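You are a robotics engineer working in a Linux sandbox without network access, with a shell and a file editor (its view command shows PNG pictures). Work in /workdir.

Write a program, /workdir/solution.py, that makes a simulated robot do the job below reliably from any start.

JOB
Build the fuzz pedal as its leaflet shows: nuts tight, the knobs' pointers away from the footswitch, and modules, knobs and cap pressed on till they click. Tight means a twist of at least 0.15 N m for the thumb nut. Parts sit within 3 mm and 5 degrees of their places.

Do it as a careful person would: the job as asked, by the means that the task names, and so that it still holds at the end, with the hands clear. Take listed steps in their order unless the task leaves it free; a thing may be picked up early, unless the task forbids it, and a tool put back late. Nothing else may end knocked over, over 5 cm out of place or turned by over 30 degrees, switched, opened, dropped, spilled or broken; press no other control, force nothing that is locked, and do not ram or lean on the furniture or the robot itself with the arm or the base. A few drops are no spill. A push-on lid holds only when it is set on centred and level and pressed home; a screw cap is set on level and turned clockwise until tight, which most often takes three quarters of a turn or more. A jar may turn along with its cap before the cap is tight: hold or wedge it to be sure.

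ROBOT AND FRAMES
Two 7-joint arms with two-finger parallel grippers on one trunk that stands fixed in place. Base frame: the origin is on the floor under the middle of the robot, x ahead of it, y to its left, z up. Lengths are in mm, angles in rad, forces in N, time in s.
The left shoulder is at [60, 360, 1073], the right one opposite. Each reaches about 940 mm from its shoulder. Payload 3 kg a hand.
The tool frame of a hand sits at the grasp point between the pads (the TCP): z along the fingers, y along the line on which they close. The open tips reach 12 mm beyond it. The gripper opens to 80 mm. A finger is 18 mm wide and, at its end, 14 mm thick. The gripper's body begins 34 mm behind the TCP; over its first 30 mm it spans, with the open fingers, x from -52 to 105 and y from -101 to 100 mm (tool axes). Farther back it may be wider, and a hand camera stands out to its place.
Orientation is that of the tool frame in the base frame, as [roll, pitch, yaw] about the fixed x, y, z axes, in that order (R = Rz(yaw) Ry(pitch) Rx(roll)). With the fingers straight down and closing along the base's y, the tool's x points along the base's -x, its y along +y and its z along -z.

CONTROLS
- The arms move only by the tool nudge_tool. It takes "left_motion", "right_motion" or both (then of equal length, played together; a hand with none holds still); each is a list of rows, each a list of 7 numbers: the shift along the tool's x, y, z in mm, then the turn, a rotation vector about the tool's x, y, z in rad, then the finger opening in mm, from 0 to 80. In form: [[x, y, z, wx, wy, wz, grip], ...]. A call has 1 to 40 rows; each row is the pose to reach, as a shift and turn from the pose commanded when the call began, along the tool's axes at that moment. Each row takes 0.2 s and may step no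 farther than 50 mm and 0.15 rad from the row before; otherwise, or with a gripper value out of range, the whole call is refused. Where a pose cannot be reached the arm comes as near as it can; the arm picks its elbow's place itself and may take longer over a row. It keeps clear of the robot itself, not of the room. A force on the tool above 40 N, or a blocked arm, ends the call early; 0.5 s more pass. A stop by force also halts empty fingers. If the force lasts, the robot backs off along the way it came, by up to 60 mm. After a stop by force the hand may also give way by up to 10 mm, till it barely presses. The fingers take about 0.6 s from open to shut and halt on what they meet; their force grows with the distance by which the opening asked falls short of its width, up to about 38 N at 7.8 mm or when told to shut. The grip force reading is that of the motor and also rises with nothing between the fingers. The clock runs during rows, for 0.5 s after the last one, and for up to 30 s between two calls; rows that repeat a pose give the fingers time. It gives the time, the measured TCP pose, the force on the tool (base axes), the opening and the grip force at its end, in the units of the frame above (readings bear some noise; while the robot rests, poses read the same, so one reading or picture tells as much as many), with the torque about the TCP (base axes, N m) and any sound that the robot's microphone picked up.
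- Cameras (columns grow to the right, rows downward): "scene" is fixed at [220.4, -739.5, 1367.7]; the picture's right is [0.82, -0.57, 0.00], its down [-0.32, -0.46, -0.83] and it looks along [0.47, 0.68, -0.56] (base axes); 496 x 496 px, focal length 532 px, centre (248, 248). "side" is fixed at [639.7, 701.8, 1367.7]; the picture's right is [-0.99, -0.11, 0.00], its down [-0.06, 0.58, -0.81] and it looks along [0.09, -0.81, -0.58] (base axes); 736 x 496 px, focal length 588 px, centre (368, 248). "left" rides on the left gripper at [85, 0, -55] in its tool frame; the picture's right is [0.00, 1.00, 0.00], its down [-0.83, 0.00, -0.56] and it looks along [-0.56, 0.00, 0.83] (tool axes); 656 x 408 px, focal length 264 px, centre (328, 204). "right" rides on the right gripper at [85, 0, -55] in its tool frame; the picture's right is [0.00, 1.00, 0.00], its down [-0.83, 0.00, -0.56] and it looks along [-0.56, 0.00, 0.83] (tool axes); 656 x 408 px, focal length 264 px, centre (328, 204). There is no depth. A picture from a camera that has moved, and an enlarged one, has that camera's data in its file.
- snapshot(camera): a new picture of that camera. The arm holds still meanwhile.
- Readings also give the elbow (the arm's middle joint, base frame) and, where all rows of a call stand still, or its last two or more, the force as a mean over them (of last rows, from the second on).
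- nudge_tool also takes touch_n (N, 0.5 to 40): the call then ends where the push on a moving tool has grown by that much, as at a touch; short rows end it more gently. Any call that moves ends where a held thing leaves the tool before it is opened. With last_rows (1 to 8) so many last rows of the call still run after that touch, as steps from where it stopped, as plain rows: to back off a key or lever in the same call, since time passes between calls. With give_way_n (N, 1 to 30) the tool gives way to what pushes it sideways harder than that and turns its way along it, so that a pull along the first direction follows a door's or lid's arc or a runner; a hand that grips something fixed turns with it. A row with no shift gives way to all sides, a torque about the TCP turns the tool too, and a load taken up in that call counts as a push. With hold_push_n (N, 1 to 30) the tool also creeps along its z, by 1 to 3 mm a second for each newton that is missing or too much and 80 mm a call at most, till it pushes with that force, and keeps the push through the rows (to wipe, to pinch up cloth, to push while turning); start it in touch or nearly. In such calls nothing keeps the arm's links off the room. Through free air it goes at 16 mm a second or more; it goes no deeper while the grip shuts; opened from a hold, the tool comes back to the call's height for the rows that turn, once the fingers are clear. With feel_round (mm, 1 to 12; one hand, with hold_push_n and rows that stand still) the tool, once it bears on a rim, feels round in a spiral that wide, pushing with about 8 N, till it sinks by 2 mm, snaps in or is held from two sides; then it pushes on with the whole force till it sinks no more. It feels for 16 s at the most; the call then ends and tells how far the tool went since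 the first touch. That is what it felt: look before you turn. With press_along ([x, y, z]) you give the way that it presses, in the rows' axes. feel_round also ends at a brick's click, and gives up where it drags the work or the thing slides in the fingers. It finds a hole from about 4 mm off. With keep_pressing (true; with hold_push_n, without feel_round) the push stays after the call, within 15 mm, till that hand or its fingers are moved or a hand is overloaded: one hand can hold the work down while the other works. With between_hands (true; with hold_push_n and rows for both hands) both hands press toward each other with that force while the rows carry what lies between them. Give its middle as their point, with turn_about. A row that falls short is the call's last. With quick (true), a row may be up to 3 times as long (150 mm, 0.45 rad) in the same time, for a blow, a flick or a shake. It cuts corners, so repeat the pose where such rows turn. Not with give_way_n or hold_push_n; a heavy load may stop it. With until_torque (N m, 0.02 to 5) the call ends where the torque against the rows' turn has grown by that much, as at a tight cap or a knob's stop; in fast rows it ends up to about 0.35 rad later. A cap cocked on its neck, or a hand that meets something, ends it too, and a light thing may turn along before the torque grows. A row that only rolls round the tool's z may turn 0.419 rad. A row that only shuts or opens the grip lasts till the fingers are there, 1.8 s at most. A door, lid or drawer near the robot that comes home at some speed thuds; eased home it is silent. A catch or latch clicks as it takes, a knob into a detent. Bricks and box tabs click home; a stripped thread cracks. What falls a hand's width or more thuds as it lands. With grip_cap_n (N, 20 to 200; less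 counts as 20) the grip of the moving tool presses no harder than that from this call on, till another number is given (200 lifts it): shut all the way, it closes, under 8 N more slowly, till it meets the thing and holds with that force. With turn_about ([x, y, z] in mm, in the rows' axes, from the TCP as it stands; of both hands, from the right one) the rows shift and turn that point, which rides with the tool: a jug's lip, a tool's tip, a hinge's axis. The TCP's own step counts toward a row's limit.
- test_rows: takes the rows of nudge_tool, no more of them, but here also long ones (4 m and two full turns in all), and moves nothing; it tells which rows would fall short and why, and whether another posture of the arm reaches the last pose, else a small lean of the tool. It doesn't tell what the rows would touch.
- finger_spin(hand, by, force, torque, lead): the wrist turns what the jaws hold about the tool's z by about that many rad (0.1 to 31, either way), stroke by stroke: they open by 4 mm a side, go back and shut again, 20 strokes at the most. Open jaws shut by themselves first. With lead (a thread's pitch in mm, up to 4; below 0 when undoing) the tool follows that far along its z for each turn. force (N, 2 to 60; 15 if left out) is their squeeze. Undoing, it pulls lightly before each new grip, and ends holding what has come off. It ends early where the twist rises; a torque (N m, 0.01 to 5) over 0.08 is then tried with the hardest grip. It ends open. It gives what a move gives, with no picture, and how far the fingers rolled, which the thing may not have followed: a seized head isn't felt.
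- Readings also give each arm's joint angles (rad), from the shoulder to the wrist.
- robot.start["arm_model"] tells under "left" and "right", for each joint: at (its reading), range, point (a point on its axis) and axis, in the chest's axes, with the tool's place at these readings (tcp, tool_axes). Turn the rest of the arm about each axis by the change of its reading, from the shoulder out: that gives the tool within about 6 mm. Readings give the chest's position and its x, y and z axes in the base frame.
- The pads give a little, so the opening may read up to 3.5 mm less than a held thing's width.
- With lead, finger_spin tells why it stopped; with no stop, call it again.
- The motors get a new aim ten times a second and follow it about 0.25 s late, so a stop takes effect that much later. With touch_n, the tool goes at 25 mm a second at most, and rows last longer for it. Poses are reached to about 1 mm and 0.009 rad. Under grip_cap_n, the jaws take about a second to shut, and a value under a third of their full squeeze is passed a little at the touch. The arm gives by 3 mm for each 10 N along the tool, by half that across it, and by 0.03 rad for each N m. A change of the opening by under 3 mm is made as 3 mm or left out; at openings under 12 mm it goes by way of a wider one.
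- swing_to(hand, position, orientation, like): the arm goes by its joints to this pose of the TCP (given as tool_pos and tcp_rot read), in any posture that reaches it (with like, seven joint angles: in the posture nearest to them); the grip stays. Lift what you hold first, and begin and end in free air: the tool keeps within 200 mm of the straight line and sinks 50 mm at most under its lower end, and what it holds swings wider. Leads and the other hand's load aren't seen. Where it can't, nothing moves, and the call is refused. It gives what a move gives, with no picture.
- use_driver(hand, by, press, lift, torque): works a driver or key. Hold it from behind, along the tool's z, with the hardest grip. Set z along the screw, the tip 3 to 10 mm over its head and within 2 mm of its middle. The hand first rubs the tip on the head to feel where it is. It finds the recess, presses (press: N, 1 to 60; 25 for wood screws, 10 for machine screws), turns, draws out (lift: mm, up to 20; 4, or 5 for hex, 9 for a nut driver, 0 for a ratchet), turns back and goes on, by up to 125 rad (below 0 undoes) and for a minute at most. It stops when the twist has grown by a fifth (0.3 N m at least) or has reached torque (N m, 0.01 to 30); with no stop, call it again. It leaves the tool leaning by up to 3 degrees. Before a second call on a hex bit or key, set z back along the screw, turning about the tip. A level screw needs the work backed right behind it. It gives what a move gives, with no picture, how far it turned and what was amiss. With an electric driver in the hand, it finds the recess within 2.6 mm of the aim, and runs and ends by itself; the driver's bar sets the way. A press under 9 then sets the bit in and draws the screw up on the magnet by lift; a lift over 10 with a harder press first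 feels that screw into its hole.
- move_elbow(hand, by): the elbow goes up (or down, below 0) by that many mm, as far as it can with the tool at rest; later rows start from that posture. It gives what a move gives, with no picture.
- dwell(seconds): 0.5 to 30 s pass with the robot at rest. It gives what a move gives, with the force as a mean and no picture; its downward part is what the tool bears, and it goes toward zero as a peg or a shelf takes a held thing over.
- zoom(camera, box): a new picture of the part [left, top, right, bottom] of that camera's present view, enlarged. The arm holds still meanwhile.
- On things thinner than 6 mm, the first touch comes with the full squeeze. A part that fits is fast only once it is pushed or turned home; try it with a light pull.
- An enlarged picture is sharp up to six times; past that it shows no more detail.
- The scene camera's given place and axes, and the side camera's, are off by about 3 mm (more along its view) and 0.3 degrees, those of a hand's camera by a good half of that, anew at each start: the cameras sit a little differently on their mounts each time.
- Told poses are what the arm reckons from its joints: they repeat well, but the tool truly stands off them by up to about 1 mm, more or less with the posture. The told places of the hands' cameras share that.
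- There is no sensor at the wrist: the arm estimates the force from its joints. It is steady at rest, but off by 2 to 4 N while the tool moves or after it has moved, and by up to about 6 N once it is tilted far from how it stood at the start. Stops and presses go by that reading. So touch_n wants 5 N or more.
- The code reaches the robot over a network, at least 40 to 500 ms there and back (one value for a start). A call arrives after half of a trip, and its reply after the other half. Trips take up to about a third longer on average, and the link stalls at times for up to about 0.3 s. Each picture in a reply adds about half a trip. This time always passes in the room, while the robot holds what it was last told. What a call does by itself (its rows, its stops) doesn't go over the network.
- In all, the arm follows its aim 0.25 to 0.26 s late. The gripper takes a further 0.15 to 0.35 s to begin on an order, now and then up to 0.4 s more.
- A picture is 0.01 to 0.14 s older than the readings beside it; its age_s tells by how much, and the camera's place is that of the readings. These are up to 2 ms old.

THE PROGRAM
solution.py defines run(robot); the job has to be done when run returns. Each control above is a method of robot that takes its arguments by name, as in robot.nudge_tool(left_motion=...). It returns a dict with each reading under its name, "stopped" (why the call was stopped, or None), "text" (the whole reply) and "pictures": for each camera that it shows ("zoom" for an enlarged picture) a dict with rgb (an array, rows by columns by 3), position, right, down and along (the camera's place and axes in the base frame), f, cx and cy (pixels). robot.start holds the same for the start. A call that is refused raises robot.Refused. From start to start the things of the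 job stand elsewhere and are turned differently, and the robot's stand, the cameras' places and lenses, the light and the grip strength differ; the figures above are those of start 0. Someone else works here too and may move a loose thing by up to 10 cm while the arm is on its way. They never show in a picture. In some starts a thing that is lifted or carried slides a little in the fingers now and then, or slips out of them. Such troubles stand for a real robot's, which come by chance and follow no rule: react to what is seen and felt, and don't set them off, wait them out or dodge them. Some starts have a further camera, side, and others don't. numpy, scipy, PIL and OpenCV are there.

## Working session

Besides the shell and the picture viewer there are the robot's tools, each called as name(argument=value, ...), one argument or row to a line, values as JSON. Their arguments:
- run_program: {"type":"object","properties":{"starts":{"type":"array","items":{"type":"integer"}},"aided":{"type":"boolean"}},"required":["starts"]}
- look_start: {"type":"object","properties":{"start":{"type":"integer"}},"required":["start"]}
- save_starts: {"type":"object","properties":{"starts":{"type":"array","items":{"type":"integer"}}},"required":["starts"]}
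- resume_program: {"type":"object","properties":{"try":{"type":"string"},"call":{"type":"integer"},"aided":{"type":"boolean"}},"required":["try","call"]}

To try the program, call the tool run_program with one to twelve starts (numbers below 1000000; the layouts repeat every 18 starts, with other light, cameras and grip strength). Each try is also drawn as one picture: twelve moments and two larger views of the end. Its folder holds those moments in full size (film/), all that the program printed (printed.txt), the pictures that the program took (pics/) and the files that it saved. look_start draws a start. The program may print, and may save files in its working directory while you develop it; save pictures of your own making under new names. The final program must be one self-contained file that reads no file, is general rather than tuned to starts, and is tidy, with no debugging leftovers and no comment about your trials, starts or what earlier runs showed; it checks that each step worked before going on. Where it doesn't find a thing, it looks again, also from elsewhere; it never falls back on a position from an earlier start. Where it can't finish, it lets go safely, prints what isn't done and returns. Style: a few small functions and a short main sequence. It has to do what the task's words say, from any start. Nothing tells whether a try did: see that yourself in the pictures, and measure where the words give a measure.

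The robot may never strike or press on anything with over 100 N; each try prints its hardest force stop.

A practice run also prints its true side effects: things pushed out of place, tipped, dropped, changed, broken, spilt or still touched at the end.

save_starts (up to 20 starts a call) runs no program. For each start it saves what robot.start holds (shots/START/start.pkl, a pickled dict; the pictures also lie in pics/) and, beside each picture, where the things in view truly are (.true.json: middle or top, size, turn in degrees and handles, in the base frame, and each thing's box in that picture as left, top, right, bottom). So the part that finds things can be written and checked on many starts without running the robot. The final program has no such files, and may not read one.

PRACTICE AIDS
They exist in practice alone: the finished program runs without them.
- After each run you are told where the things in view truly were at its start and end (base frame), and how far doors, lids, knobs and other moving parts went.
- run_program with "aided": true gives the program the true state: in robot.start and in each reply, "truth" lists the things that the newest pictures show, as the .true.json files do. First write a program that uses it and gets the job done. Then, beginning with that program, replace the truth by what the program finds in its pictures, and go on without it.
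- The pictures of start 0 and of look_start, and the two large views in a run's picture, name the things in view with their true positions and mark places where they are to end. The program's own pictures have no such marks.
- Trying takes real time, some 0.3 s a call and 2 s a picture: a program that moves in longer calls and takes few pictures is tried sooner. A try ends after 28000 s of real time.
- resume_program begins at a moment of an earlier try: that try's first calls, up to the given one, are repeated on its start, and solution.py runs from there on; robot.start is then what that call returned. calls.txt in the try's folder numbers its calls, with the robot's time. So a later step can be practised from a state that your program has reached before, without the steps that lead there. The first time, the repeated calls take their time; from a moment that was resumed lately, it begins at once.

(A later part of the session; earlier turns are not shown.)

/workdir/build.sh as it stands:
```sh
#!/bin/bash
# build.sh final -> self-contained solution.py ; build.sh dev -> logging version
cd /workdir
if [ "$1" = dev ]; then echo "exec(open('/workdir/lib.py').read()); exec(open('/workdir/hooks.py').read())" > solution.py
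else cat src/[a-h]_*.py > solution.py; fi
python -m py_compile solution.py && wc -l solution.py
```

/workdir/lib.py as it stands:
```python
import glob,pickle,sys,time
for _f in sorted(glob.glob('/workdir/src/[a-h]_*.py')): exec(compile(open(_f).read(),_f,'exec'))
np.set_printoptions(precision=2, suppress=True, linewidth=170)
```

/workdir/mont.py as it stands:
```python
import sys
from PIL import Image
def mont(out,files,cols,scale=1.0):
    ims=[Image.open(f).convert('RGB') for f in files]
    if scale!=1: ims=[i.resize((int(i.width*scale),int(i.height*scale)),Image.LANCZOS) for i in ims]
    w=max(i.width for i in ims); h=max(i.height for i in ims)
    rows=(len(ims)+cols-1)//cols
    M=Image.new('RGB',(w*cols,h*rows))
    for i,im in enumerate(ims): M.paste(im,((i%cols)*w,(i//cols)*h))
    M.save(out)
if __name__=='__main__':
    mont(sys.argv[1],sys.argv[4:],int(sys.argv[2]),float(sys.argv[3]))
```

View /workdir/v/a.jpg

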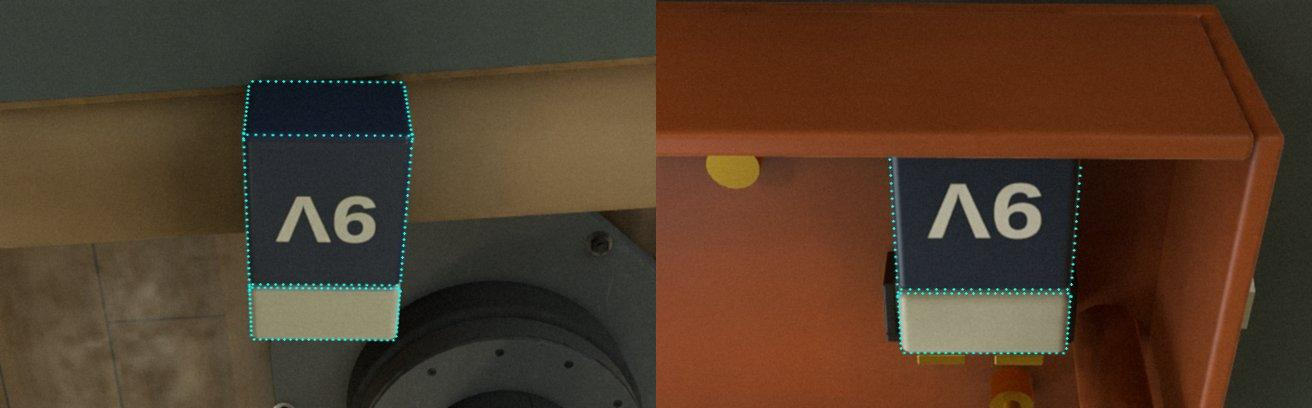

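run_program(
  starts=[54,55,56,57,58,59,60,61,62,63,64,65],
)

```text
start 54: the program ran to its end; ended at 1147 s after 504 calls; force stops 1, the hardest at 40 N; side effects: none; picture: runs/042_start54/film.png
truly, at the start (base frame, mm): nine volt battery middle [709.0, 253.0, 757.0], turned 131.0 degrees; circuit board middle [882.0, 210.0, 774.0], turned 150.0 degrees; pedal lid middle [879.0, -303.0, 765.0], turned 85.0 degrees; red clipping module middle [639.0, 119.0, 754.0], turned -80.0 degrees; yellow clipping module middle [719.0, -164.0, 754.0], turned 115.0 degrees; thumb nut middle [609.0, -64.0, 754.0], turned -122.0 degrees; thumb nut middle [705.0, -345.0, 754.0], turned -27.0 degrees; pedal knob middle [633.0, -171.0, 756.0], turned -54.0 degrees; pedal knob middle [773.0, -227.0, 756.0], turned 81.0 degrees; pedal knob middle [737.0, -481.0, 756.0], turned -42.0 degrees; footswitch cap middle [621.0, -1.0, 754.0], turned 114.0 degrees; pedal board middle [753.0, -114.0, 748.0], turned -90.0 degrees; pedal case middle [808.0, -114.0, 776.0], turned -90.0 degrees
truly, at the end (base frame, mm): nine volt battery middle [778.0, -76.0, 763.0], turned -90.0 degrees; circuit board middle [810.0, -114.0, 782.0], turned -90.0 degrees; pedal lid middle [807.0, -114.0, 798.0], turned -90.0 degrees; red clipping module middle [824.0, -93.0, 771.0], turned -90.0 degrees; yellow clipping module middle [824.0, -135.0, 771.0], turned 89.0 degrees; thumb nut middle [810.0, -174.0, 797.0], turned -146.0 degrees; thumb nut middle [810.0, -53.0, 797.0], turned -25.0 degrees; pedal knob middle [848.0, -72.0, 801.0], turned -92.0 degrees; pedal knob middle [848.0, -156.0, 801.0], turned -90.0 degrees; pedal knob middle [848.0, -114.0, 801.0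], turned -90.0 degrees; footswitch cap middle [771.0, -113.0, 801.0], turned 100.0 degrees

start 55: the program ran to its end; ended at 1047 s after 462 calls; force stops 0; side effects: none; picture: runs/042_start55/film.png
truly, at the start (base frame, mm): nine volt battery middle [652.0, 292.0, 757.0], turned -128.0 degrees; circuit board middle [812.0, 210.0, 778.0], turned 107.0 degrees; pedal lid middle [854.0, -290.0, 767.0], turned -91.0 degrees; red clipping module middle [606.0, 246.0, 754.0], turned -172.0 degrees; yellow clipping module middle [699.0, -183.0, 754.0], turned -77.0 degrees; thumb nut middle [605.0, -15.0, 754.0], turned -54.0 degrees; thumb nut middle [619.0, -246.0, 754.0], turned -98.0 degrees; pedal knob middle [796.0, -165.0, 756.0], turned 73.0 degrees; pedal knob middle [618.0, -207.0, 756.0], turned -15.0 degrees; pedal knob middle [777.0, -423.0, 756.0], turned 122.0 degrees; footswitch cap middle [723.0, -317.0, 754.0], turned -147.0 degrees; pedal board middle [753.0, -64.0, 748.0], turned -90.0 degrees; pedal case middle [808.0, -64.0, 776.0], turned -90.0 degrees
truly, at the end (base frame, mm): nine volt battery middle [776.0, -27.0, 763.0], turned -90.0 degrees; circuit board middle [809.0, -64.0, 782.0], turned -90.0 degrees; pedal lid middle [808.0, -64.0, 798.0], turned -90.0 degrees; red clipping module middle [823.0, -43.0, 771.0], turned -90.0 degrees; yellow clipping module middle [823.0, -85.0, 771.0], turned 90.0 degrees; thumb nut middle [809.0, -4.0, 797.0], turned -80.0 degrees; thumb nut middle [809.0, -125.0, 797.0], turned -79.0 degrees; pedal knob middle [847.0, -106.0, 801.0], turned -89.0 degrees; pedal knob middle [847.0, -22.0, 801.0], turned -92.0 degrees; pedal knob middle [847.0, -64.0, 801.0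], turned -92.0 degrees; footswitch cap middle [770.0, -64.0, 801.0], turned -118.0 degrees

start 56: the program ran to its end; ended at 880 s after 448 calls; force stops 1, the hardest at 40 N; side effects: none; picture: runs/042_start56/film.png
truly, at the start (base frame, mm): nine volt battery middle [641.0, 305.0, 757.0], turned 154.0 degrees; circuit board middle [788.0, 346.0, 770.0], turned 110.0 degrees; pedal lid middle [823.0, -259.0, 767.0], turned -90.0 degrees; red clipping module middle [635.0, 156.0, 754.0], turned -32.0 degrees; yellow clipping module middle [751.0, 203.0, 754.0], turned 68.0 degrees; thumb nut middle [684.0, -250.0, 754.0], turned 94.0 degrees; thumb nut middle [620.0, -59.0, 754.0], turned 123.0 degrees; pedal knob middle [610.0, -124.0, 756.0], turned -173.0 degrees; pedal knob middle [719.0, -140.0, 756.0], turned 162.0 degrees; pedal knob middle [734.0, -379.0, 756.0], turned -146.0 degrees; footswitch cap middle [612.0, -351.0, 754.0], turned -56.0 degrees
truly, at the end (base frame, mm): nine volt battery middle [777.0, 22.0, 763.0], turned -90.0 degrees; circuit board middle [809.0, -15.0, 782.0], turned -90.0 degrees; pedal lid middle [808.0, -15.0, 798.0], turned -90.0 degrees; red clipping module middle [824.0, 6.0, 771.0], turned 90.0 degrees; yellow clipping module middle [824.0, -36.0, 771.0], turned -90.0 degrees; thumb nut middle [810.0, 45.0, 797.0], turned 80.0 degrees; thumb nut middle [810.0, -76.0, 797.0], turned 108.0 degrees; pedal knob middle [848.0, -15.0, 801.0], turned -92.0 degrees; pedal knob middle [848.0, -57.0, 801.0], turned -90.0 degrees; pedal knob middle [848.0, 27.0, 801.0], turned -92.0 degrees; footswitch cap middle [771.0, -15.0, 801.0], turned -33.0 degrees

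start 57: the program ran to its end; ended at 1122 s after 613 calls; force stops 15, the hardest at 40 N; side effects: none; picture: runs/042_start57/film.png
truly, at the start (base frame, mm): nine volt battery middle [698.0, 376.0, 757.0], turned -147.0 degrees; circuit board middle [854.0, 343.0, 775.0], turned -135.0 degrees; pedal lid middle [817.0, -184.0, 767.0], turned 37.0 degrees; red clipping module middle [630.0, 139.0, 754.0], turned 81.0 degrees; yellow clipping module middle [727.0, 262.0, 754.0], turned 64.0 degrees; thumb nut middle [711.0, -30.0, 754.0], turned 177.0 degrees; thumb nut middle [612.0, -92.0, 754.0], turned 177.0 degrees; pedal knob middle [619.0, -160.0, 756.0], turned 164.0 degrees; pedal knob middle [643.0, -196.0, 756.0], turned 103.0 degrees; pedal knob middle [642.0, -288.0, 756.0], turned 94.0 degrees; footswitch cap middle [611.0, -7.0, 754.0], turned -132.0 degrees; pedal board middle [753.0, 36.0, 748.0], turned -90.0 degrees; pedal case middle [808.0, 36.0, 776.0], turned -90.0 degrees
truly, at the end (base frame, mm): nine volt battery middle [776.0, 73.0, 763.0], turned -90.0 degrees; circuit board middle [808.0, 35.0, 782.0], turned -90.0 degrees; pedal lid middle [806.0, 36.0, 798.0], turned -90.0 degrees; red clipping module middle [823.0, 56.0, 771.0], turned -90.0 degrees; yellow clipping module middle [822.0, 14.0, 771.0], turned 90.0 degrees; thumb nut middle [808.0, -26.0, 797.0], turned 89.0 degrees; thumb nut middle [809.0, 95.0, 797.0], turned -143.0 degrees; pedal knob middle [847.0, 76.0, 801.0], turned -90.0 degrees; pedal knob middle [847.0, 34.0, 801.0], turned -93.0 degrees; pedal knob middle [846.0, -8.0, 801.0], turned -91.0 degrees; footswitch cap middle [770.0, 35.0, 801.0], turned -119.0 degrees

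start 58: the program ran to its end; ended at 1053 s after 536 calls; force stops 0; side effects: none; picture: runs/042_start58/film.png
truly, at the start (base frame, mm): nine volt battery middle [663.0, 370.0, 757.0], turned -69.0 degrees; circuit board middle [889.0, 325.0, 777.0], turned 168.0 degrees; pedal lid middle [820.0, -181.0, 767.0], turned -176.0 degrees; red clipping module middle [643.0, -52.0, 754.0], turned 169.0 degrees; yellow clipping module middle [658.0, -134.0, 754.0], turned -37.0 degrees; thumb nut middle [735.0, 270.0, 754.0], turned 115.0 degrees; thumb nut middle [816.0, 180.0, 754.0], turned -120.0 degrees; pedal knob middle [782.0, -69.0, 756.0], turned 160.0 degrees; pedal knob middle [724.0, -74.0, 756.0], turned 162.0 degrees; pedal knob middle [739.0, -283.0, 756.0], turned 15.0 degrees; footswitch cap middle [615.0, 62.0, 754.0], turned 93.0 degrees; pedal board middle [753.0, 36.0, 748.0], turned -90.0 degrees; pedal case middle [808.0, 36.0, 776.0], turned -90.0 degrees
truly, at the end (base frame, mm): nine volt battery middle [778.0, 72.0, 763.0], turned -90.0 degrees; circuit board middle [809.0, 35.0, 782.0], turned -90.0 degrees; pedal lid middle [808.0, 35.0, 798.0], turned -90.0 degrees; red clipping module middle [824.0, 56.0, 771.0], turned 90.0 degrees; yellow clipping module middle [824.0, 14.0, 771.0], turned -90.0 degrees; thumb nut middle [809.0, -26.0, 797.0], turned 92.0 degrees; thumb nut middle [809.0, 95.0, 797.0], turned -149.0 degrees; pedal knob middle [848.0, 35.0, 801.0], turned -89.0 degrees; pedal knob middle [848.0, -7.0, 801.0], turned -89.0 degrees; pedal knob middle [848.0, 77.0, 801.0], turned -90.0 degrees; footswitch cap middle [771.0, 35.0, 801.0], turned 110.0 degrees

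start 59: the program ran to its end; ended at 946 s after 431 calls; force stops 2, the hardest at 40 N; side effects: none; picture: runs/042_start59/film.png
truly, at the start (base frame, mm): nine volt battery middle [707.0, 377.0, 753.0], turned -5.0 degrees; circuit board middle [785.0, 242.0, 778.0], turned -134.0 degrees; pedal lid middle [823.0, -259.0, 767.0], turned -90.0 degrees; red clipping module middle [603.0, 215.0, 754.0], turned 91.0 degrees; yellow clipping module middle [664.0, -39.0, 754.0], turned -38.0 degrees; thumb nut middle [619.0, -76.0, 754.0], turned -50.0 degrees; thumb nut middle [634.0, 5.0, 754.0], turned -178.0 degrees; pedal knob middle [734.0, -249.0, 756.0], turned 3.0 degrees; pedal knob middle [740.0, -189.0, 756.0], turned 7.0 degrees; pedal knob middle [663.0, -382.0, 756.0], turned 83.0 degrees; footswitch cap middle [765.0, -123.0, 754.0], turned -44.0 degrees; pedal board middle [753.0, -14.0, 748.0], turned -90.0 degrees
truly, at the end (base frame, mm): nine volt battery middle [777.0, 23.0, 763.0], turned -90.0 degrees; circuit board middle [808.0, -15.0, 782.0], turned -89.0 degrees; pedal lid middle [807.0, -14.0, 798.0], turned -90.0 degrees; red clipping module middle [822.0, 6.0, 771.0], turned 90.0 degrees; yellow clipping module middle [823.0, -36.0, 771.0], turned -90.0 degrees; thumb nut middle [808.0, 46.0, 797.0], turned -65.0 degrees; thumb nut middle [809.0, -75.0, 797.0], turned 169.0 degrees; pedal knob middle [847.0, -14.0, 801.0], turned -88.0 degrees; pedal knob middle [846.0, 28.0, 801.0], turned -91.0 degrees; pedal knob middle [847.0, -56.0, 801.0], turned -88.0 degrees; footswitch cap middle [770.0, -15.0, 801.0], turned -44.0 degrees

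start 60: the program ran to its end; ended at 928 s after 449 calls; force stops 0; side effects: none; picture: runs/042_start60/film.png
truly, at the start (base frame, mm): nine volt battery middle [759.0, 325.0, 757.0], turned 164.0 degrees; circuit board middle [628.0, 312.0, 770.0], turned 165.0 degrees; pedal lid middle [823.0, -259.0, 767.0], turned -90.0 degrees; red clipping module middle [665.0, -45.0, 754.0], turned -180.0 degrees; yellow clipping module middle [606.0, 158.0, 754.0], turned -155.0 degrees; thumb nut middle [834.0, 137.0, 754.0], turned -150.0 degrees; thumb nut middle [644.0, -197.0, 754.0], turned 175.0 degrees; pedal knob middle [625.0, -263.0, 756.0], turned -113.0 degrees; pedal knob middle [616.0, -47.0, 756.0], turned -179.0 degrees; pedal knob middle [732.0, -277.0, 756.0], turned -64.0 degrees; footswitch cap middle [784.0, -153.0, 754.0], turned -23.0 degrees; pedal board middle [753.0, -14.0, 748.0], turned -90.0 degrees; pedal case middle [808.0, -14.0, 776.0], turned -90.0 degrees
truly, at the end (base frame, mm): nine volt battery middle [777.0, 22.0, 763.0], turned -90.0 degrees; circuit board middle [808.0, -16.0, 782.0], turned -90.0 degrees; pedal lid middle [807.0, -15.0, 798.0], turned -90.0 degrees; red clipping module middle [822.0, 6.0, 771.0], turned 90.0 degrees; yellow clipping module middle [823.0, -36.0, 771.0], turned -90.0 degrees; thumb nut middle [809.0, -76.0, 797.0], turned 140.0 degrees; thumb nut middle [808.0, 45.0, 797.0], turned 178.0 degrees; pedal knob middle [847.0, -15.0, 801.0], turned -90.0 degrees; pedal knob middle [846.0, 27.0, 801.0], turned -90.0 degrees; pedal knob middle [847.0, -57.0, 801.0], turned -90.0 degrees; footswitch cap middle [770.0, -16.0, 801.0], turned -18.0 degrees

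start 61: the program ran to its end; ended at 1190 s after 620 calls; force stops 3, the hardest at 40 N; side effects: none; picture: runs/042_start61/film.png
truly, at the start (base frame, mm): nine volt battery middle [749.0, 367.0, 757.0], turned -31.0 degrees; circuit board middle [898.0, 339.0, 776.0], turned 3.0 degrees; pedal lid middle [640.0, 94.0, 759.0], turned -173.0 degrees; red clipping module middle [873.0, 230.0, 754.0], turned 71.0 degrees; yellow clipping module middle [678.0, -2.0, 754.0], turned 53.0 degrees; thumb nut middle [617.0, -111.0, 754.0], turned 166.0 degrees; thumb nut middle [600.0, 380.0, 754.0], turned -8.0 degrees; pedal knob middle [869.0, -29.0, 756.0], turned 91.0 degrees; pedal knob middle [718.0, -3.0, 756.0], turned 127.0 degrees; pedal knob middle [752.0, -245.0, 756.0], turned 179.0 degrees; footswitch cap middle [632.0, -34.0, 754.0], turned -31.0 degrees; pedal board middle [753.0, 86.0, 748.0], turned -90.0 degrees; pedal case middle [808.0, 86.0, 776.0], turned -90.0 degrees
truly, at the end (base frame, mm): nine volt battery middle [777.0, 126.0, 763.0], turned -90.0 degrees; circuit board middle [809.0, 88.0, 782.0], turned -90.0 degrees; pedal lid middle [807.0, 87.0, 798.0], turned -90.0 degrees; red clipping module middle [824.0, 109.0, 771.0], turned 90.0 degrees; yellow clipping module middle [824.0, 67.0, 771.0], turned 90.0 degrees; thumb nut middle [809.0, 148.0, 797.0], turned 171.0 degrees; thumb nut middle [809.0, 27.0, 797.0], turned -166.0 degrees; pedal knob middle [848.0, 88.0, 801.0], turned -90.0 degrees; pedal knob middle [848.0, 46.0, 801.0], turned -89.0 degrees; pedal knob middle [848.0, 130.0, 801.0], turned -89.0 degrees; footswitch cap middle [771.0, 88.0, 801.0], turned -7.0 degrees

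start 62: the program ran to its end; ended at 898 s after 470 calls; force stops 0; side effects: none; picture: runs/042_start62/film.png
truly, at the start (base frame, mm): nine volt battery middle [652.0, 439.0, 757.0], turned -86.0 degrees; circuit board middle [763.0, 397.0, 770.0], turned -39.0 degrees; pedal lid middle [803.0, -165.0, 767.0], turned -59.0 degrees; red clipping module middle [630.0, 33.0, 754.0], turned -73.0 degrees; yellow clipping module middle [696.0, 33.0, 754.0], turned -115.0 degrees; thumb nut middle [847.0, 231.0, 754.0], turned -39.0 degrees; thumb nut middle [609.0, 176.0, 754.0], turned -1.0 degrees; pedal knob middle [610.0, -149.0, 756.0], turned 158.0 degrees; pedal knob middle [641.0, -83.0, 756.0], turned 70.0 degrees; pedal knob middle [695.0, -296.0, 751.0], turned 38.0 degrees; footswitch cap middle [689.0, -30.0, 754.0], turned -22.0 degrees; pedal board middle [753.0, 86.0, 748.0], turned -90.0 degrees; pedal case middle [808.0, 86.0, 776.0], turned -90.0 degrees
truly, at the end (base frame, mm): nine volt battery middle [777.0, 124.0, 763.0], turned -90.0 degrees; circuit board middle [808.0, 85.0, 782.0], turned -90.0 degrees; pedal lid middle [807.0, 86.0, 798.0], turned -90.0 degrees; red clipping module middle [823.0, 106.0, 771.0], turned 90.0 degrees; yellow clipping module middle [823.0, 64.0, 771.0], turned -90.0 degrees; thumb nut middle [808.0, 25.0, 797.0], turned -108.0 degrees; thumb nut middle [809.0, 146.0, 797.0], turned -38.0 degrees; pedal knob middle [846.0, 127.0, 801.0], turned -90.0 degrees; pedal knob middle [847.0, 85.0, 801.0], turned -88.0 degrees; pedal knob middle [847.0, 43.0, 801.0], turned -88.0 degrees; footswitch cap middle [770.0, 85.0, 801.0], turned -16.0 degrees

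start 63: the program ran to its end; ended at 1078 s after 571 calls; force stops 1, the hardest at 40 N; side effects: none; picture: runs/042_start63/film.png
truly, at the start (base frame, mm): nine volt battery middle [661.0, 270.0, 757.0], turned 98.0 degrees; circuit board middle [780.0, 296.0, 770.0], turned 13.0 degrees; pedal lid middle [823.0, -309.0, 767.0], turned -90.0 degrees; red clipping module middle [854.0, 97.0, 754.0], turned 66.0 degrees; yellow clipping module middle [635.0, -108.0, 754.0], turned -20.0 degrees; thumb nut middle [600.0, 272.0, 754.0], turned -46.0 degrees; thumb nut middle [759.0, -207.0, 754.0], turned -98.0 degrees; pedal knob middle [687.0, -193.0, 756.0], turned -53.0 degrees; pedal knob middle [620.0, -218.0, 756.0], turned -27.0 degrees; pedal knob middle [697.0, -453.0, 749.0], turned 180.0 degrees; footswitch cap middle [842.0, 42.0, 754.0], turned 5.0 degrees; pedal board middle [753.0, -64.0, 748.0], turned -90.0 degrees; pedal case middle [808.0, -64.0, 776.0], turned -90.0 degrees
truly, at the end (base frame, mm): nine volt battery middle [778.0, -27.0, 763.0], turned -90.0 degrees; circuit board middle [808.0, -65.0, 782.0], turned -90.0 degrees; pedal lid middle [807.0, -64.0, 798.0], turned -90.0 degrees; red clipping module middle [823.0, -44.0, 771.0], turned -90.0 degrees; yellow clipping module middle [823.0, -86.0, 771.0], turned -90.0 degrees; thumb nut middle [809.0, -125.0, 797.0], turned -90.0 degrees; thumb nut middle [809.0, -4.0, 797.0], turned -118.0 degrees; pedal knob middle [847.0, -23.0, 801.0], turned -90.0 degrees; pedal knob middle [847.0, -65.0, 801.0], turned -91.0 degrees; pedal knob middle [847.0, -107.0, 801.0], turned -92.0 degrees; footswitch cap middle [770.0, -65.0, 801.0], turned 3.0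 degrees

start 64: the program ran to its end; ended at 973 s after 481 calls; force stops 0; side effects: none; picture: runs/042_start64/film.png
truly, at the start (base frame, mm): nine volt battery middle [644.0, 217.0, 757.0], turned -70.0 degrees; circuit board middle [774.0, 241.0, 770.0], turned 22.0 degrees; pedal lid middle [823.0, -359.0, 767.0], turned -90.0 degrees; red clipping module middle [646.0, -99.0, 754.0], turned 158.0 degrees; yellow clipping module middle [649.0, -154.0, 754.0], turned 2.0 degrees; thumb nut middle [671.0, -358.0, 754.0], turned 38.0 degrees; thumb nut middle [606.0, -4.0, 754.0], turned 3.0 degrees; pedal knob middle [852.0, -8.0, 756.0], turned 155.0 degrees; pedal knob middle [691.0, -193.0, 756.0], turned -22.0 degrees; pedal knob middle [717.0, -394.0, 756.0], turned 19.0 degrees; footswitch cap middle [606.0, 65.0, 754.0], turned -95.0 degrees; pedal board middle [753.0, -114.0, 748.0], turned -90.0 degrees
truly, at the end (base frame, mm): nine volt battery middle [777.0, -78.0, 763.0], turned -90.0 degrees; circuit board middle [808.0, -115.0, 782.0], turned -90.0 degrees; pedal lid middle [806.0, -115.0, 798.0], turned -90.0 degrees; red clipping module middle [822.0, -94.0, 771.0], turned 90.0 degrees; yellow clipping module middle [822.0, -136.0, 771.0], turned -90.0 degrees; thumb nut middle [808.0, -54.0, 797.0], turned 48.0 degrees; thumb nut middle [808.0, -175.0, 797.0], turned -9.0 degrees; pedal knob middle [846.0, -157.0, 801.0], turned -91.0 degrees; pedal knob middle [846.0, -73.0, 801.0], turned -88.0 degrees; pedal knob middle [846.0, -115.0, 801.0], turned -89.0 degrees; footswitch cap middle [769.0, -115.0, 801.0], turned -98.0 degrees

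start 65: the program ran to its end; ended at 821 s after 397 calls; force stops 0; side effects: none; picture: runs/042_start65/film.png
truly, at the start (base frame, mm): nine volt battery middle [818.0, 388.0, 757.0], turned 32.0 degrees; circuit board middle [825.0, 281.0, 778.0], turned -90.0 degrees; pedal lid middle [755.0, -180.0, 766.0], turned 7.0 degrees; red clipping module middle [637.0, 33.0, 754.0], turned -66.0 degrees; yellow clipping module middle [745.0, 267.0, 754.0], turned -160.0 degrees; thumb nut middle [614.0, 127.0, 754.0], turned -69.0 degrees; thumb nut middle [617.0, 327.0, 754.0], turned -45.0 degrees; pedal knob middle [650.0, -152.0, 756.0], turned 94.0 degrees; pedal knob middle [609.0, -24.0, 756.0], turned -147.0 degrees; pedal knob middle [693.0, -306.0, 756.0], turned -37.0 degrees; footswitch cap middle [659.0, -81.0, 754.0], turned 95.0 degrees; pedal board middle [753.0, 36.0, 748.0], turned -90.0 degrees; pedal case middle [808.0, 36.0, 776.0], turned -90.0 degrees
truly, at the end (base frame, mm): nine volt battery middle [778.0, 74.0, 763.0], turned -90.0 degrees; circuit board middle [809.0, 36.0, 782.0], turned -90.0 degrees; pedal lid middle [808.0, 36.0, 798.0], turned -90.0 degrees; red clipping module middle [823.0, 57.0, 771.0], turned 90.0 degrees; yellow clipping module middle [823.0, 15.0, 771.0], turned -89.0 degrees; thumb nut middle [810.0, 96.0, 797.0], turned -93.0 degrees; thumb nut middle [810.0, -25.0, 797.0], turned -99.0 degrees; pedal knob middle [847.0, -6.0, 801.0], turned -90.0 degrees; pedal knob middle [847.0, 78.0, 801.0], turned -90.0 degrees; pedal knob middle [847.0, 36.0, 801.0], turned -90.0 degrees; footswitch cap middle [770.0, 36.0, 801.0], turned 103.0 degrees
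```

```bash
cd /workdir; cp solution.py solution_042.py; cp -r src src_bak4; ls runs/042_start57; for i in 54 55 56 57 58 59 60 61 62 63 64 65; do echo "== $i: $(cat runs/042_start$i/printed.txt | head -3)"; done; head -30 runs/042_start57/calls.txt | cut -c1-250; grep -c . runs/042_start57/calls.txt
```

```text
calls.txt
film
film.png
pics
printed.txt
solution.py
== 54: 
== 55: 
== 56: 
== 57: 
== 58: 
== 59: 
== 60: 
== 61: 
== 62: 
== 63: 
== 64: 
== 65: 
1 4.8 s nudge_tool
2 7.5 s nudge_tool
3 7.6 s zoom
4 8.7 s snapshot
5 8.9 s zoom
6 9.1 s zoom
7 9.3 s zoom
8 9.5 s zoom
9 14.3 s nudge_tool
10 17.0 s nudge_tool
11 17.1 s zoom
12 18.1 s snapshot
13 18.3 s zoom
14 18.5 s zoom
15 18.7 s zoom
16 18.9 s zoom
17 41.7 s nudge_tool
18 46.4 s nudge_tool
19 48.6 s nudge_tool
20 48.7 s zoom
21 50.2 s nudge_tool
22 52.2 s nudge_tool
23 52.4 s zoom
24 53.9 s nudge_tool
25 55.8 s nudge_tool
26 56.8 s nudge_tool
27 58.0 s nudge_tool
28 60.3 s nudge_tool
29 61.6 s nudge_tool
30 63.2 s nudge_tool
613
```

View /workdir/runs/042_start57/film.png

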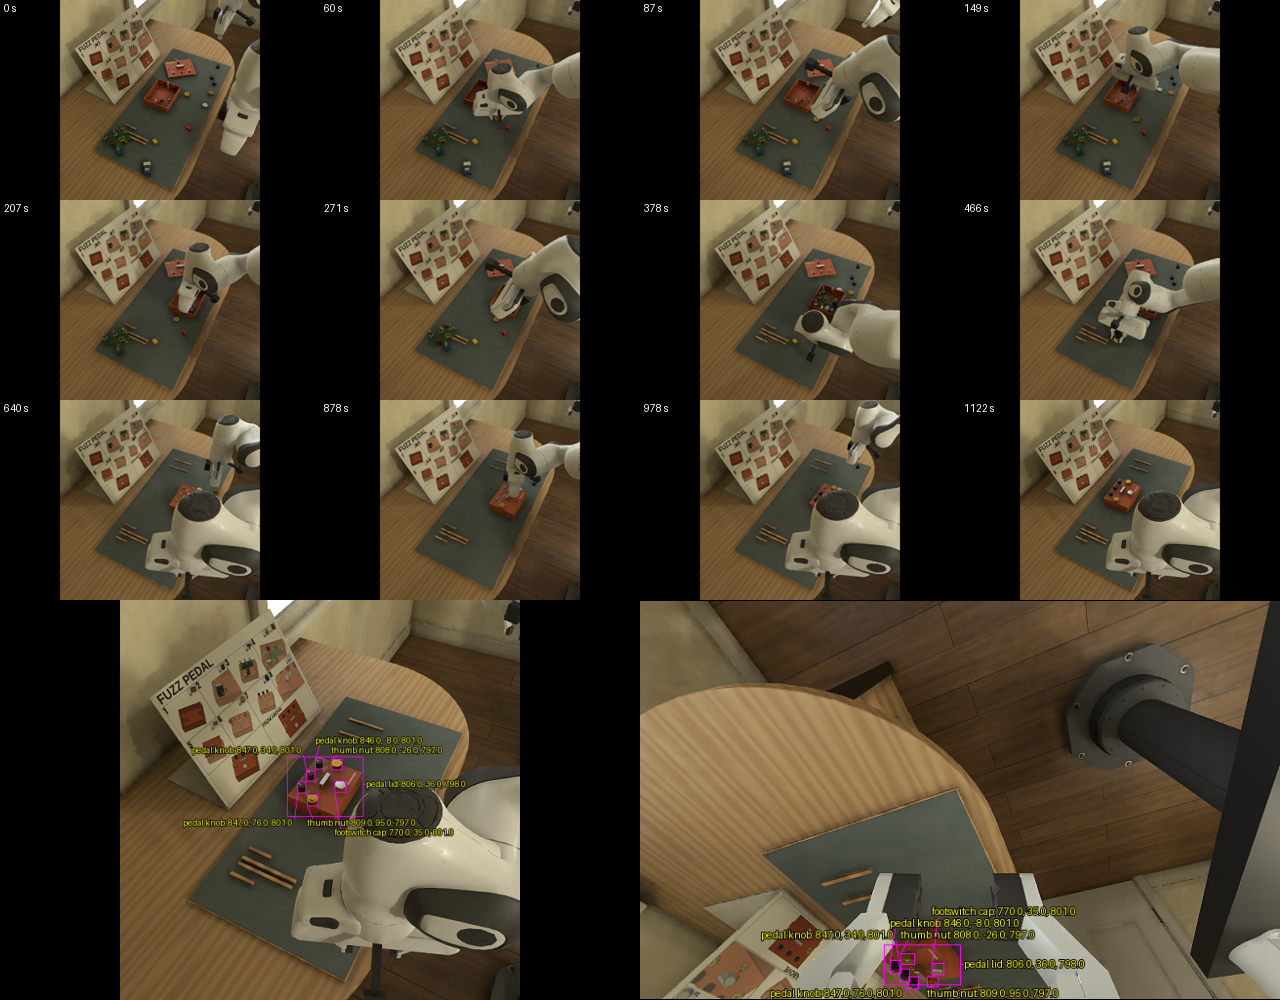

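```bash
cd /workdir; ./build.sh dev; rm -f cp/*; du -sh runs; df -h /workdir | tail -1
```

```text
1 solution.py
3.8G	runs
/dev/vda        252G  5.7G   76G   7% /
```

run_program(
  starts=[57,61],
  aided=true,
)

```text
start 57: the program ran to its end; ended at 950 s after 492 calls; force stops 2, the hardest at 40 N; side effects: none; picture: runs/043_start57/film.png
truly, at the start (base frame, mm): nine volt battery middle [698.0, 376.0, 757.0], turned -147.0 degrees; circuit board middle [854.0, 343.0, 775.0], turned -135.0 degrees; pedal lid middle [817.0, -184.0, 767.0], turned 37.0 degrees; red clipping module middle [630.0, 139.0, 754.0], turned 81.0 degrees; yellow clipping module middle [727.0, 262.0, 754.0], turned 64.0 degrees; thumb nut middle [711.0, -30.0, 754.0], turned 177.0 degrees; thumb nut middle [612.0, -92.0, 754.0], turned 177.0 degrees; pedal knob middle [619.0, -160.0, 756.0], turned 164.0 degrees; pedal knob middle [643.0, -196.0, 756.0], turned 103.0 degrees; pedal knob middle [642.0, -288.0, 756.0], turned 94.0 degrees; footswitch cap middle [611.0, -7.0, 754.0], turned -132.0 degrees; pedal board middle [753.0, 36.0, 748.0], turned -90.0 degrees; pedal case middle [808.0, 36.0, 776.0], turned -90.0 degrees
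truly, at the end (base frame, mm): nine volt battery middle [777.0, 74.0, 763.0], turned -90.0 degrees; circuit board middle [808.0, 37.0, 782.0], turned -90.0 degrees; pedal lid middle [807.0, 36.0, 798.0], turned -90.0 degrees; red clipping module middle [823.0, 58.0, 771.0], turned -90.0 degrees; yellow clipping module middle [823.0, 16.0, 771.0], turned 90.0 degrees; thumb nut middle [809.0, -25.0, 797.0], turned -165.0 degrees; thumb nut middle [808.0, 96.0, 797.0], turned 135.0 degrees; pedal knob middle [847.0, 78.0, 801.0], turned -90.0 degrees; pedal knob middle [847.0, -6.0, 801.0], turned -91.0 degrees; pedal knob middle [847.0, 36.0, 801.0], turned -91.0 degrees; footswitch cap middle [770.0, 37.0, 801.0], turned -147.0 degrees
real 1560s

start 61: the program ran to its end; ended at 1115 s after 585 calls; force stops 2, the hardest at 40 N; side effects: none; picture: runs/043_start61/film.png
truly, at the start (base frame, mm): nine volt battery middle [749.0, 367.0, 757.0], turned -31.0 degrees; circuit board middle [898.0, 339.0, 776.0], turned 3.0 degrees; pedal lid middle [640.0, 94.0, 759.0], turned -173.0 degrees; red clipping module middle [873.0, 230.0, 754.0], turned 71.0 degrees; yellow clipping module middle [678.0, -2.0, 754.0], turned 53.0 degrees; thumb nut middle [617.0, -111.0, 754.0], turned 166.0 degrees; thumb nut middle [600.0, 380.0, 754.0], turned -8.0 degrees; pedal knob middle [869.0, -29.0, 756.0], turned 91.0 degrees; pedal knob middle [718.0, -3.0, 756.0], turned 127.0 degrees; pedal knob middle [752.0, -245.0, 756.0], turned 179.0 degrees; footswitch cap middle [632.0, -34.0, 754.0], turned -31.0 degrees; pedal board middle [753.0, 86.0, 748.0], turned -90.0 degrees; pedal case middle [808.0, 86.0, 776.0], turned -90.0 degrees
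truly, at the end (base frame, mm): nine volt battery middle [778.0, 125.0, 763.0], turned -89.0 degrees; circuit board middle [809.0, 87.0, 782.0], turned -90.0 degrees; pedal lid middle [807.0, 87.0, 798.0], turned -90.0 degrees; red clipping module middle [823.0, 108.0, 771.0], turned -90.0 degrees; yellow clipping module middle [824.0, 66.0, 771.0], turned -90.0 degrees; thumb nut middle [809.0, 148.0, 797.0], turned 166.0 degrees; thumb nut middle [810.0, 27.0, 797.0], turned -68.0 degrees; pedal knob middle [848.0, 46.0, 801.0], turned -89.0 degrees; pedal knob middle [847.0, 130.0, 801.0], turned -90.0 degrees; pedal knob middle [848.0, 88.0, 801.0], turned -92.0 degrees; footswitch cap middle [771.0, 87.0, 801.0], turned 35.0 degrees
real 1637s
```

```bash
cd /workdir; for r in 043_start57 043_start61; do echo == $r; grep -E "TROUBLE|FEEL|NO WAY|REFUSED|force on the tool|above" runs/$r/log.txt | cut -c1-330 | sed -E 's/ +/ /g'; done; echo; awk '{print $4}' runs/042_start57/calls.txt | uniq -c | awk '$1>8' | head; sed -n 330,520p runs/042_start57/calls.txt | awk '{printf "%s:%s%s ", $1,$2,substr($4,1,1)}'
```

```text
== 043_start57
[147 259s] FEEL [-2.8 2.2 -6.6] F [1.3 0.7 1.2] the left tool went since the first touch: [-3.2, 2.3, -5.7] | stopped in row 2 (left hand): it sank and bears again, or is held from two sides
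[149 263s] l 40 [702.24 25.86 780.59] e [-0.2 0.6 39.8] [-2. -2. -0.] F [ 0.5 -0.7 0.7] g 0.0 15.2 {'touch_n': 30} stopped in row 4 (left hand): the force on the tool passed its limit at 40 N (the readings are from after the stop) q 
[231 400s] l 40 [702.5 -16.26 780.24] e [-0.3 0.1 39. ] [-2. -6. 0.] F [1.2 2.4 0.7] g 0.0 15.2 {'touch_n': 30} stopped in row 9 (left hand): the force on the tool passed its limit at 40 N (the readings are from after the stop) q 
[393 780s] FEEL [ -2.6 0.8 -10.8] F [0.3 0.6 1. ] the left tool went since the first touch: [-2.7, 0.9, -10.5] | stopped in row 2 (left hand): it sank and bears again, or is held from two sides
== 043_start61
[279 491s] FEEL [ 1.1 1.4 -6. ] F [-0.5 -0.1 3.2] the left tool went since the first touch: [0.8, 1.7, -5.5] | stopped in row 2 (left hand): it sank and bears again, or is held from two sides
[280 494s] l 40 [705.23 -17.23 779.94] e [ 1. -0.8 39.3] [-1. -3. 1.] F [-0.4 0.6 1.9] g 0.0 15.0 {'touch_n': 24} stopped in row 12 (left hand): the force on the tool passed its limit at 40 N (the readings are from after the stop) q 
[281 496s] l 40 [704.83 -17.33 779.74] e [ 0.6 -0.9 39.1] [-3. -3. 1.] F [-1.6 -0.4 4.9] g 0.0 15.0 {'touch_n': 30} stopped in row 8 (left hand): the force on the tool passed its limit at 40 N (the readings are from after the stop) q 
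[531 1016s] FEEL [ -1.4 -2.3 -10.2] F [2. 1.4 0.3] the right tool went since the first touch: [-2.0, -2.5, 1.0] | stopped in row 2 (right hand): it sank and bears again, or is held from two sides

     11 nudge_tool
     13 nudge_tool
      9 nudge_tool
     11 nudge_tool
     11 nudge_tool
     11 nudge_tool
     21 nudge_tool
     11 nudge_tool
     14 nudge_tool
     11 nudge_tool
330:592.7n 331:594.6n 332:596.1n 333:596.2z 334:598.2n 335:602.6n 336:602.8z 337:603.2z 338:604.9n 339:606.3n 340:606.4z 341:606.9z 342:608.9n 343:616.2n 344:618.2n 345:620.5n 346:621.7n 347:621.8z 348:622.3z 349:624.8n 350:624.9z 351:626.3n 352:628.3n 353:628.5z 354:630.2n 355:632.1n 356:633.2n 357:633.3z 358:635.2n 359:636.2n 360:637.7n 361:639.5n 362:641.0n 363:642.4n 364:647.1n 365:649.5n 366:649.6s 367:649.8z 368:650.0z 369:650.2z 370:650.5z 371:655.4n 372:655.5s 373:655.8z 374:656.0z 375:656.2z 376:656.4z 377:669.4n 378:674.0n 379:676.3n 380:676.4z 381:678.1n 382:680.1n 383:680.3z 384:681.8n 385:683.6n 386:684.7n 387:684.9z 388:687.1n 389:689.2n 390:689.3z 391:689.7z 392:691.5n 393:693.0n 394:693.1z 395:693.4z 396:695.7n 397:702.1n 398:703.8n 399:706.9n 400:708.3n 401:709.6n 402:711.2n 403:712.9n 404:717.6n 405:719.9n 406:721.2n 407:722.4n 408:729.5n 409:731.8n 410:733.3n 411:734.5n 412:736.5n 413:737.9n 414:740.0n 415:741.5n 416:743.3n 417:743.4z 418:745.2n 419:747.4n 420:751.0n 421:751.2z 422:752.9n 423:754.9n 424:755.0z 425:756.6n 426:758.4n 427:760.0n 428:761.2n 429:762.7n 430:763.9n 431:765.5n 432:767.4n 433:768.9n 434:770.8n 435:773.0n 436:773.2z 437:774.9n 438:777.0n 439:777.1z 440:778.7n 441:780.7n 442:781.8n 443:781.9z 444:784.2n 445:786.0n 446:786.2z 447:786.5z 448:788.2n 449:789.6n 450:789.8z 451:790.1z 452:792.3n 453:797.0n 454:802.2n 455:808.8n 456:815.9n 457:822.9n 458:832.4n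 459:842.8n 460:849.6n 461:857.8n 462:864.8n 463:872.6n 464:874.4n 465:875.9n 466:876.0z 467:877.8n 468:880.0n 469:884.8n 470:884.9z 471:886.4n 472:888.5n 473:888.6z 474:890.4n 475:892.4n 476:893.9n 477:894.1z 478:896.2n 479:900.0n 480:900.2z 481:900.4z 482:902.1n 483:903.6n 484:903.7z 485:903.9z 486:905.9n 487:908.2n 488:911.9n 489:916.0n 490:917.5n 491:919.7n 492:921.0n 493:921.1z 494:921.7z 495:923.6n 496:926.6n 497:930.0n 498:930.2z 499:931.7n 500:933.7n 501:933.8z 502:935.6n 503:937.6n 504:938.7n 505:938.8z 506:941.0n 507:945.7n 508:947.1n 509:947.2z 510:947.4z 511:949.1n 512:950.5n 513:950.7z 514:950.9z 515:953.1n 516:955.9n 517:963.2n 518:966.9n 519:968.9n 520:971.1n 
```

```bash
cd /workdir; ls runs/042_start57/pics | grep png | awk -F_ '$1>=345 && $1<=466' | tr '\n' ' '; P=runs/042_start57/pics; python mont.py v/a.jpg 3 0.66 $(ls $P/*.png | awk -F/ '{split($NF,a,"_"); n=a[1]+0; if (n==353||n==357||n==387||n==394||n==395||n==417||n==421||n==424||n==436||n==439||n==450||n==451) print}')
```

```text
348_zoom.png 351_zoom.png 352_zoom.png 355_zoom.png 356_zoom.png 366_zoom.png 369_zoom.png 373_zoom.png 376_zoom.png 377_zoom.png 381_zoom.png 382_zoom.png 388_zoom.png 389_zoom.png 391_zoom.png 394_zoom.png 398_zoom.png 408_right.png 409_zoom.png 410_zoom.png 411_zoom.png 412_zoom.png 414_left.png 415_zoom.png 416_zoom.png 417_zoom.png 418_zoom.png 423_zoom.png 426_zoom.png 430_zoom.png 433_zoom.png 434_zoom.png 437_zoom.png 438_zoom.png 461_zoom.png 466_zoom.png 
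```

```bash
cd /workdir; P=runs/042_start57/pics; ls $P | grep png | awk -F_ '$1>=466 && $1<=520' | tr '\n' ' '; python mont.py v/a.jpg 3 0.66 $P/{391,394,398,423,430,433,437,438,461,466}_zoom.png $(ls $P/*.png | awk -F/ '{split($NF,a,"_"); n=a[1]+0; if (n>466 && n<500) print}' | head -5)
```

```text
466_zoom.png 469_zoom.png 481_zoom.png 484_zoom.png 488_zoom.png 491_zoom.png 492_zoom.png 496_zoom.png 497_zoom.png 513_zoom.png 518_zoom.png 
```

View /workdir/v/a.jpg

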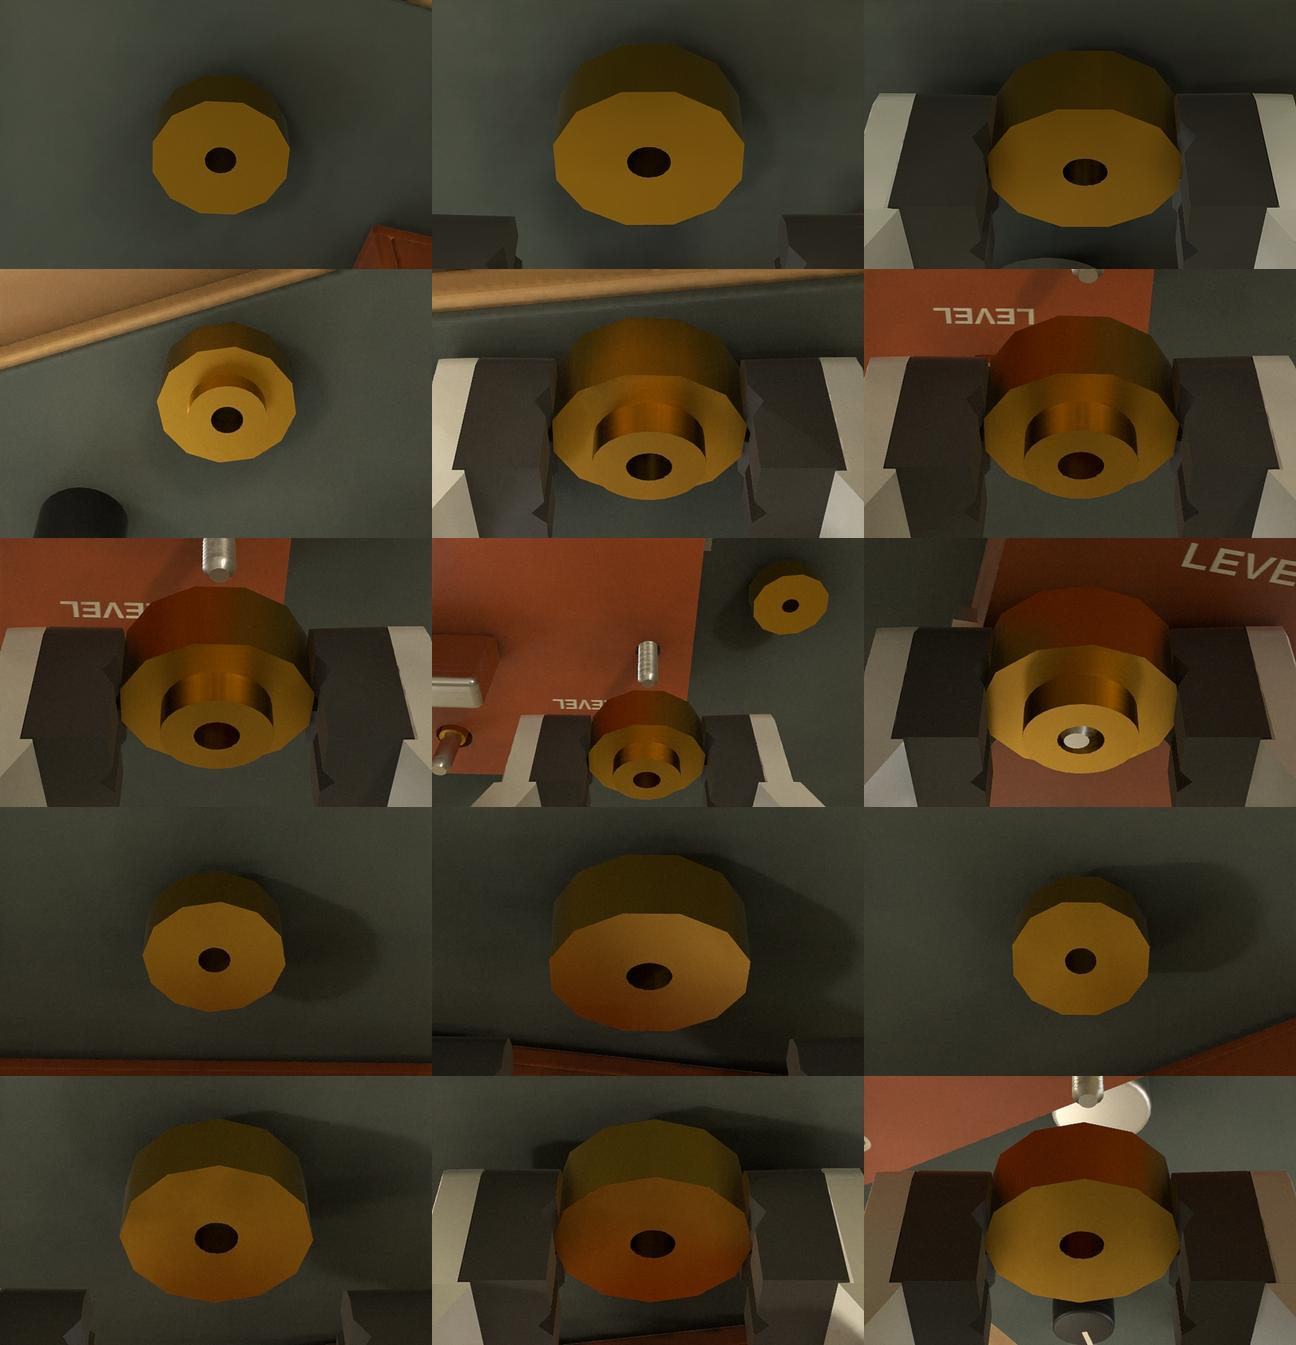

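```bash
cd /workdir; for i in 54 55 56 57 58 59 60 61 62 63 64 65; do echo -n "$i: "; grep snapshot runs/042_start$i/calls.txt | awk '{printf "%s ",$1}'; echo; done; python mont.py v/a.jpg 4 0.5 $(for i in 54 55 56 57 58 59 60 61 62 63 64 65; do ls runs/042_start$i/pics/*zoom.png | tail -1; done)
```

```text
54: 4 12 36 42 
55: 4 12 
56: 4 12 
57: 4 12 40 46 126 132 366 372 
58: 4 12 26 32 91 97 174 180 
59: 4 12 
60: 4 12 305 311 
61: 4 12 476 482 
62: 4 12 
63: 4 12 475 481 
64: 4 12 
65: 4 12 
```

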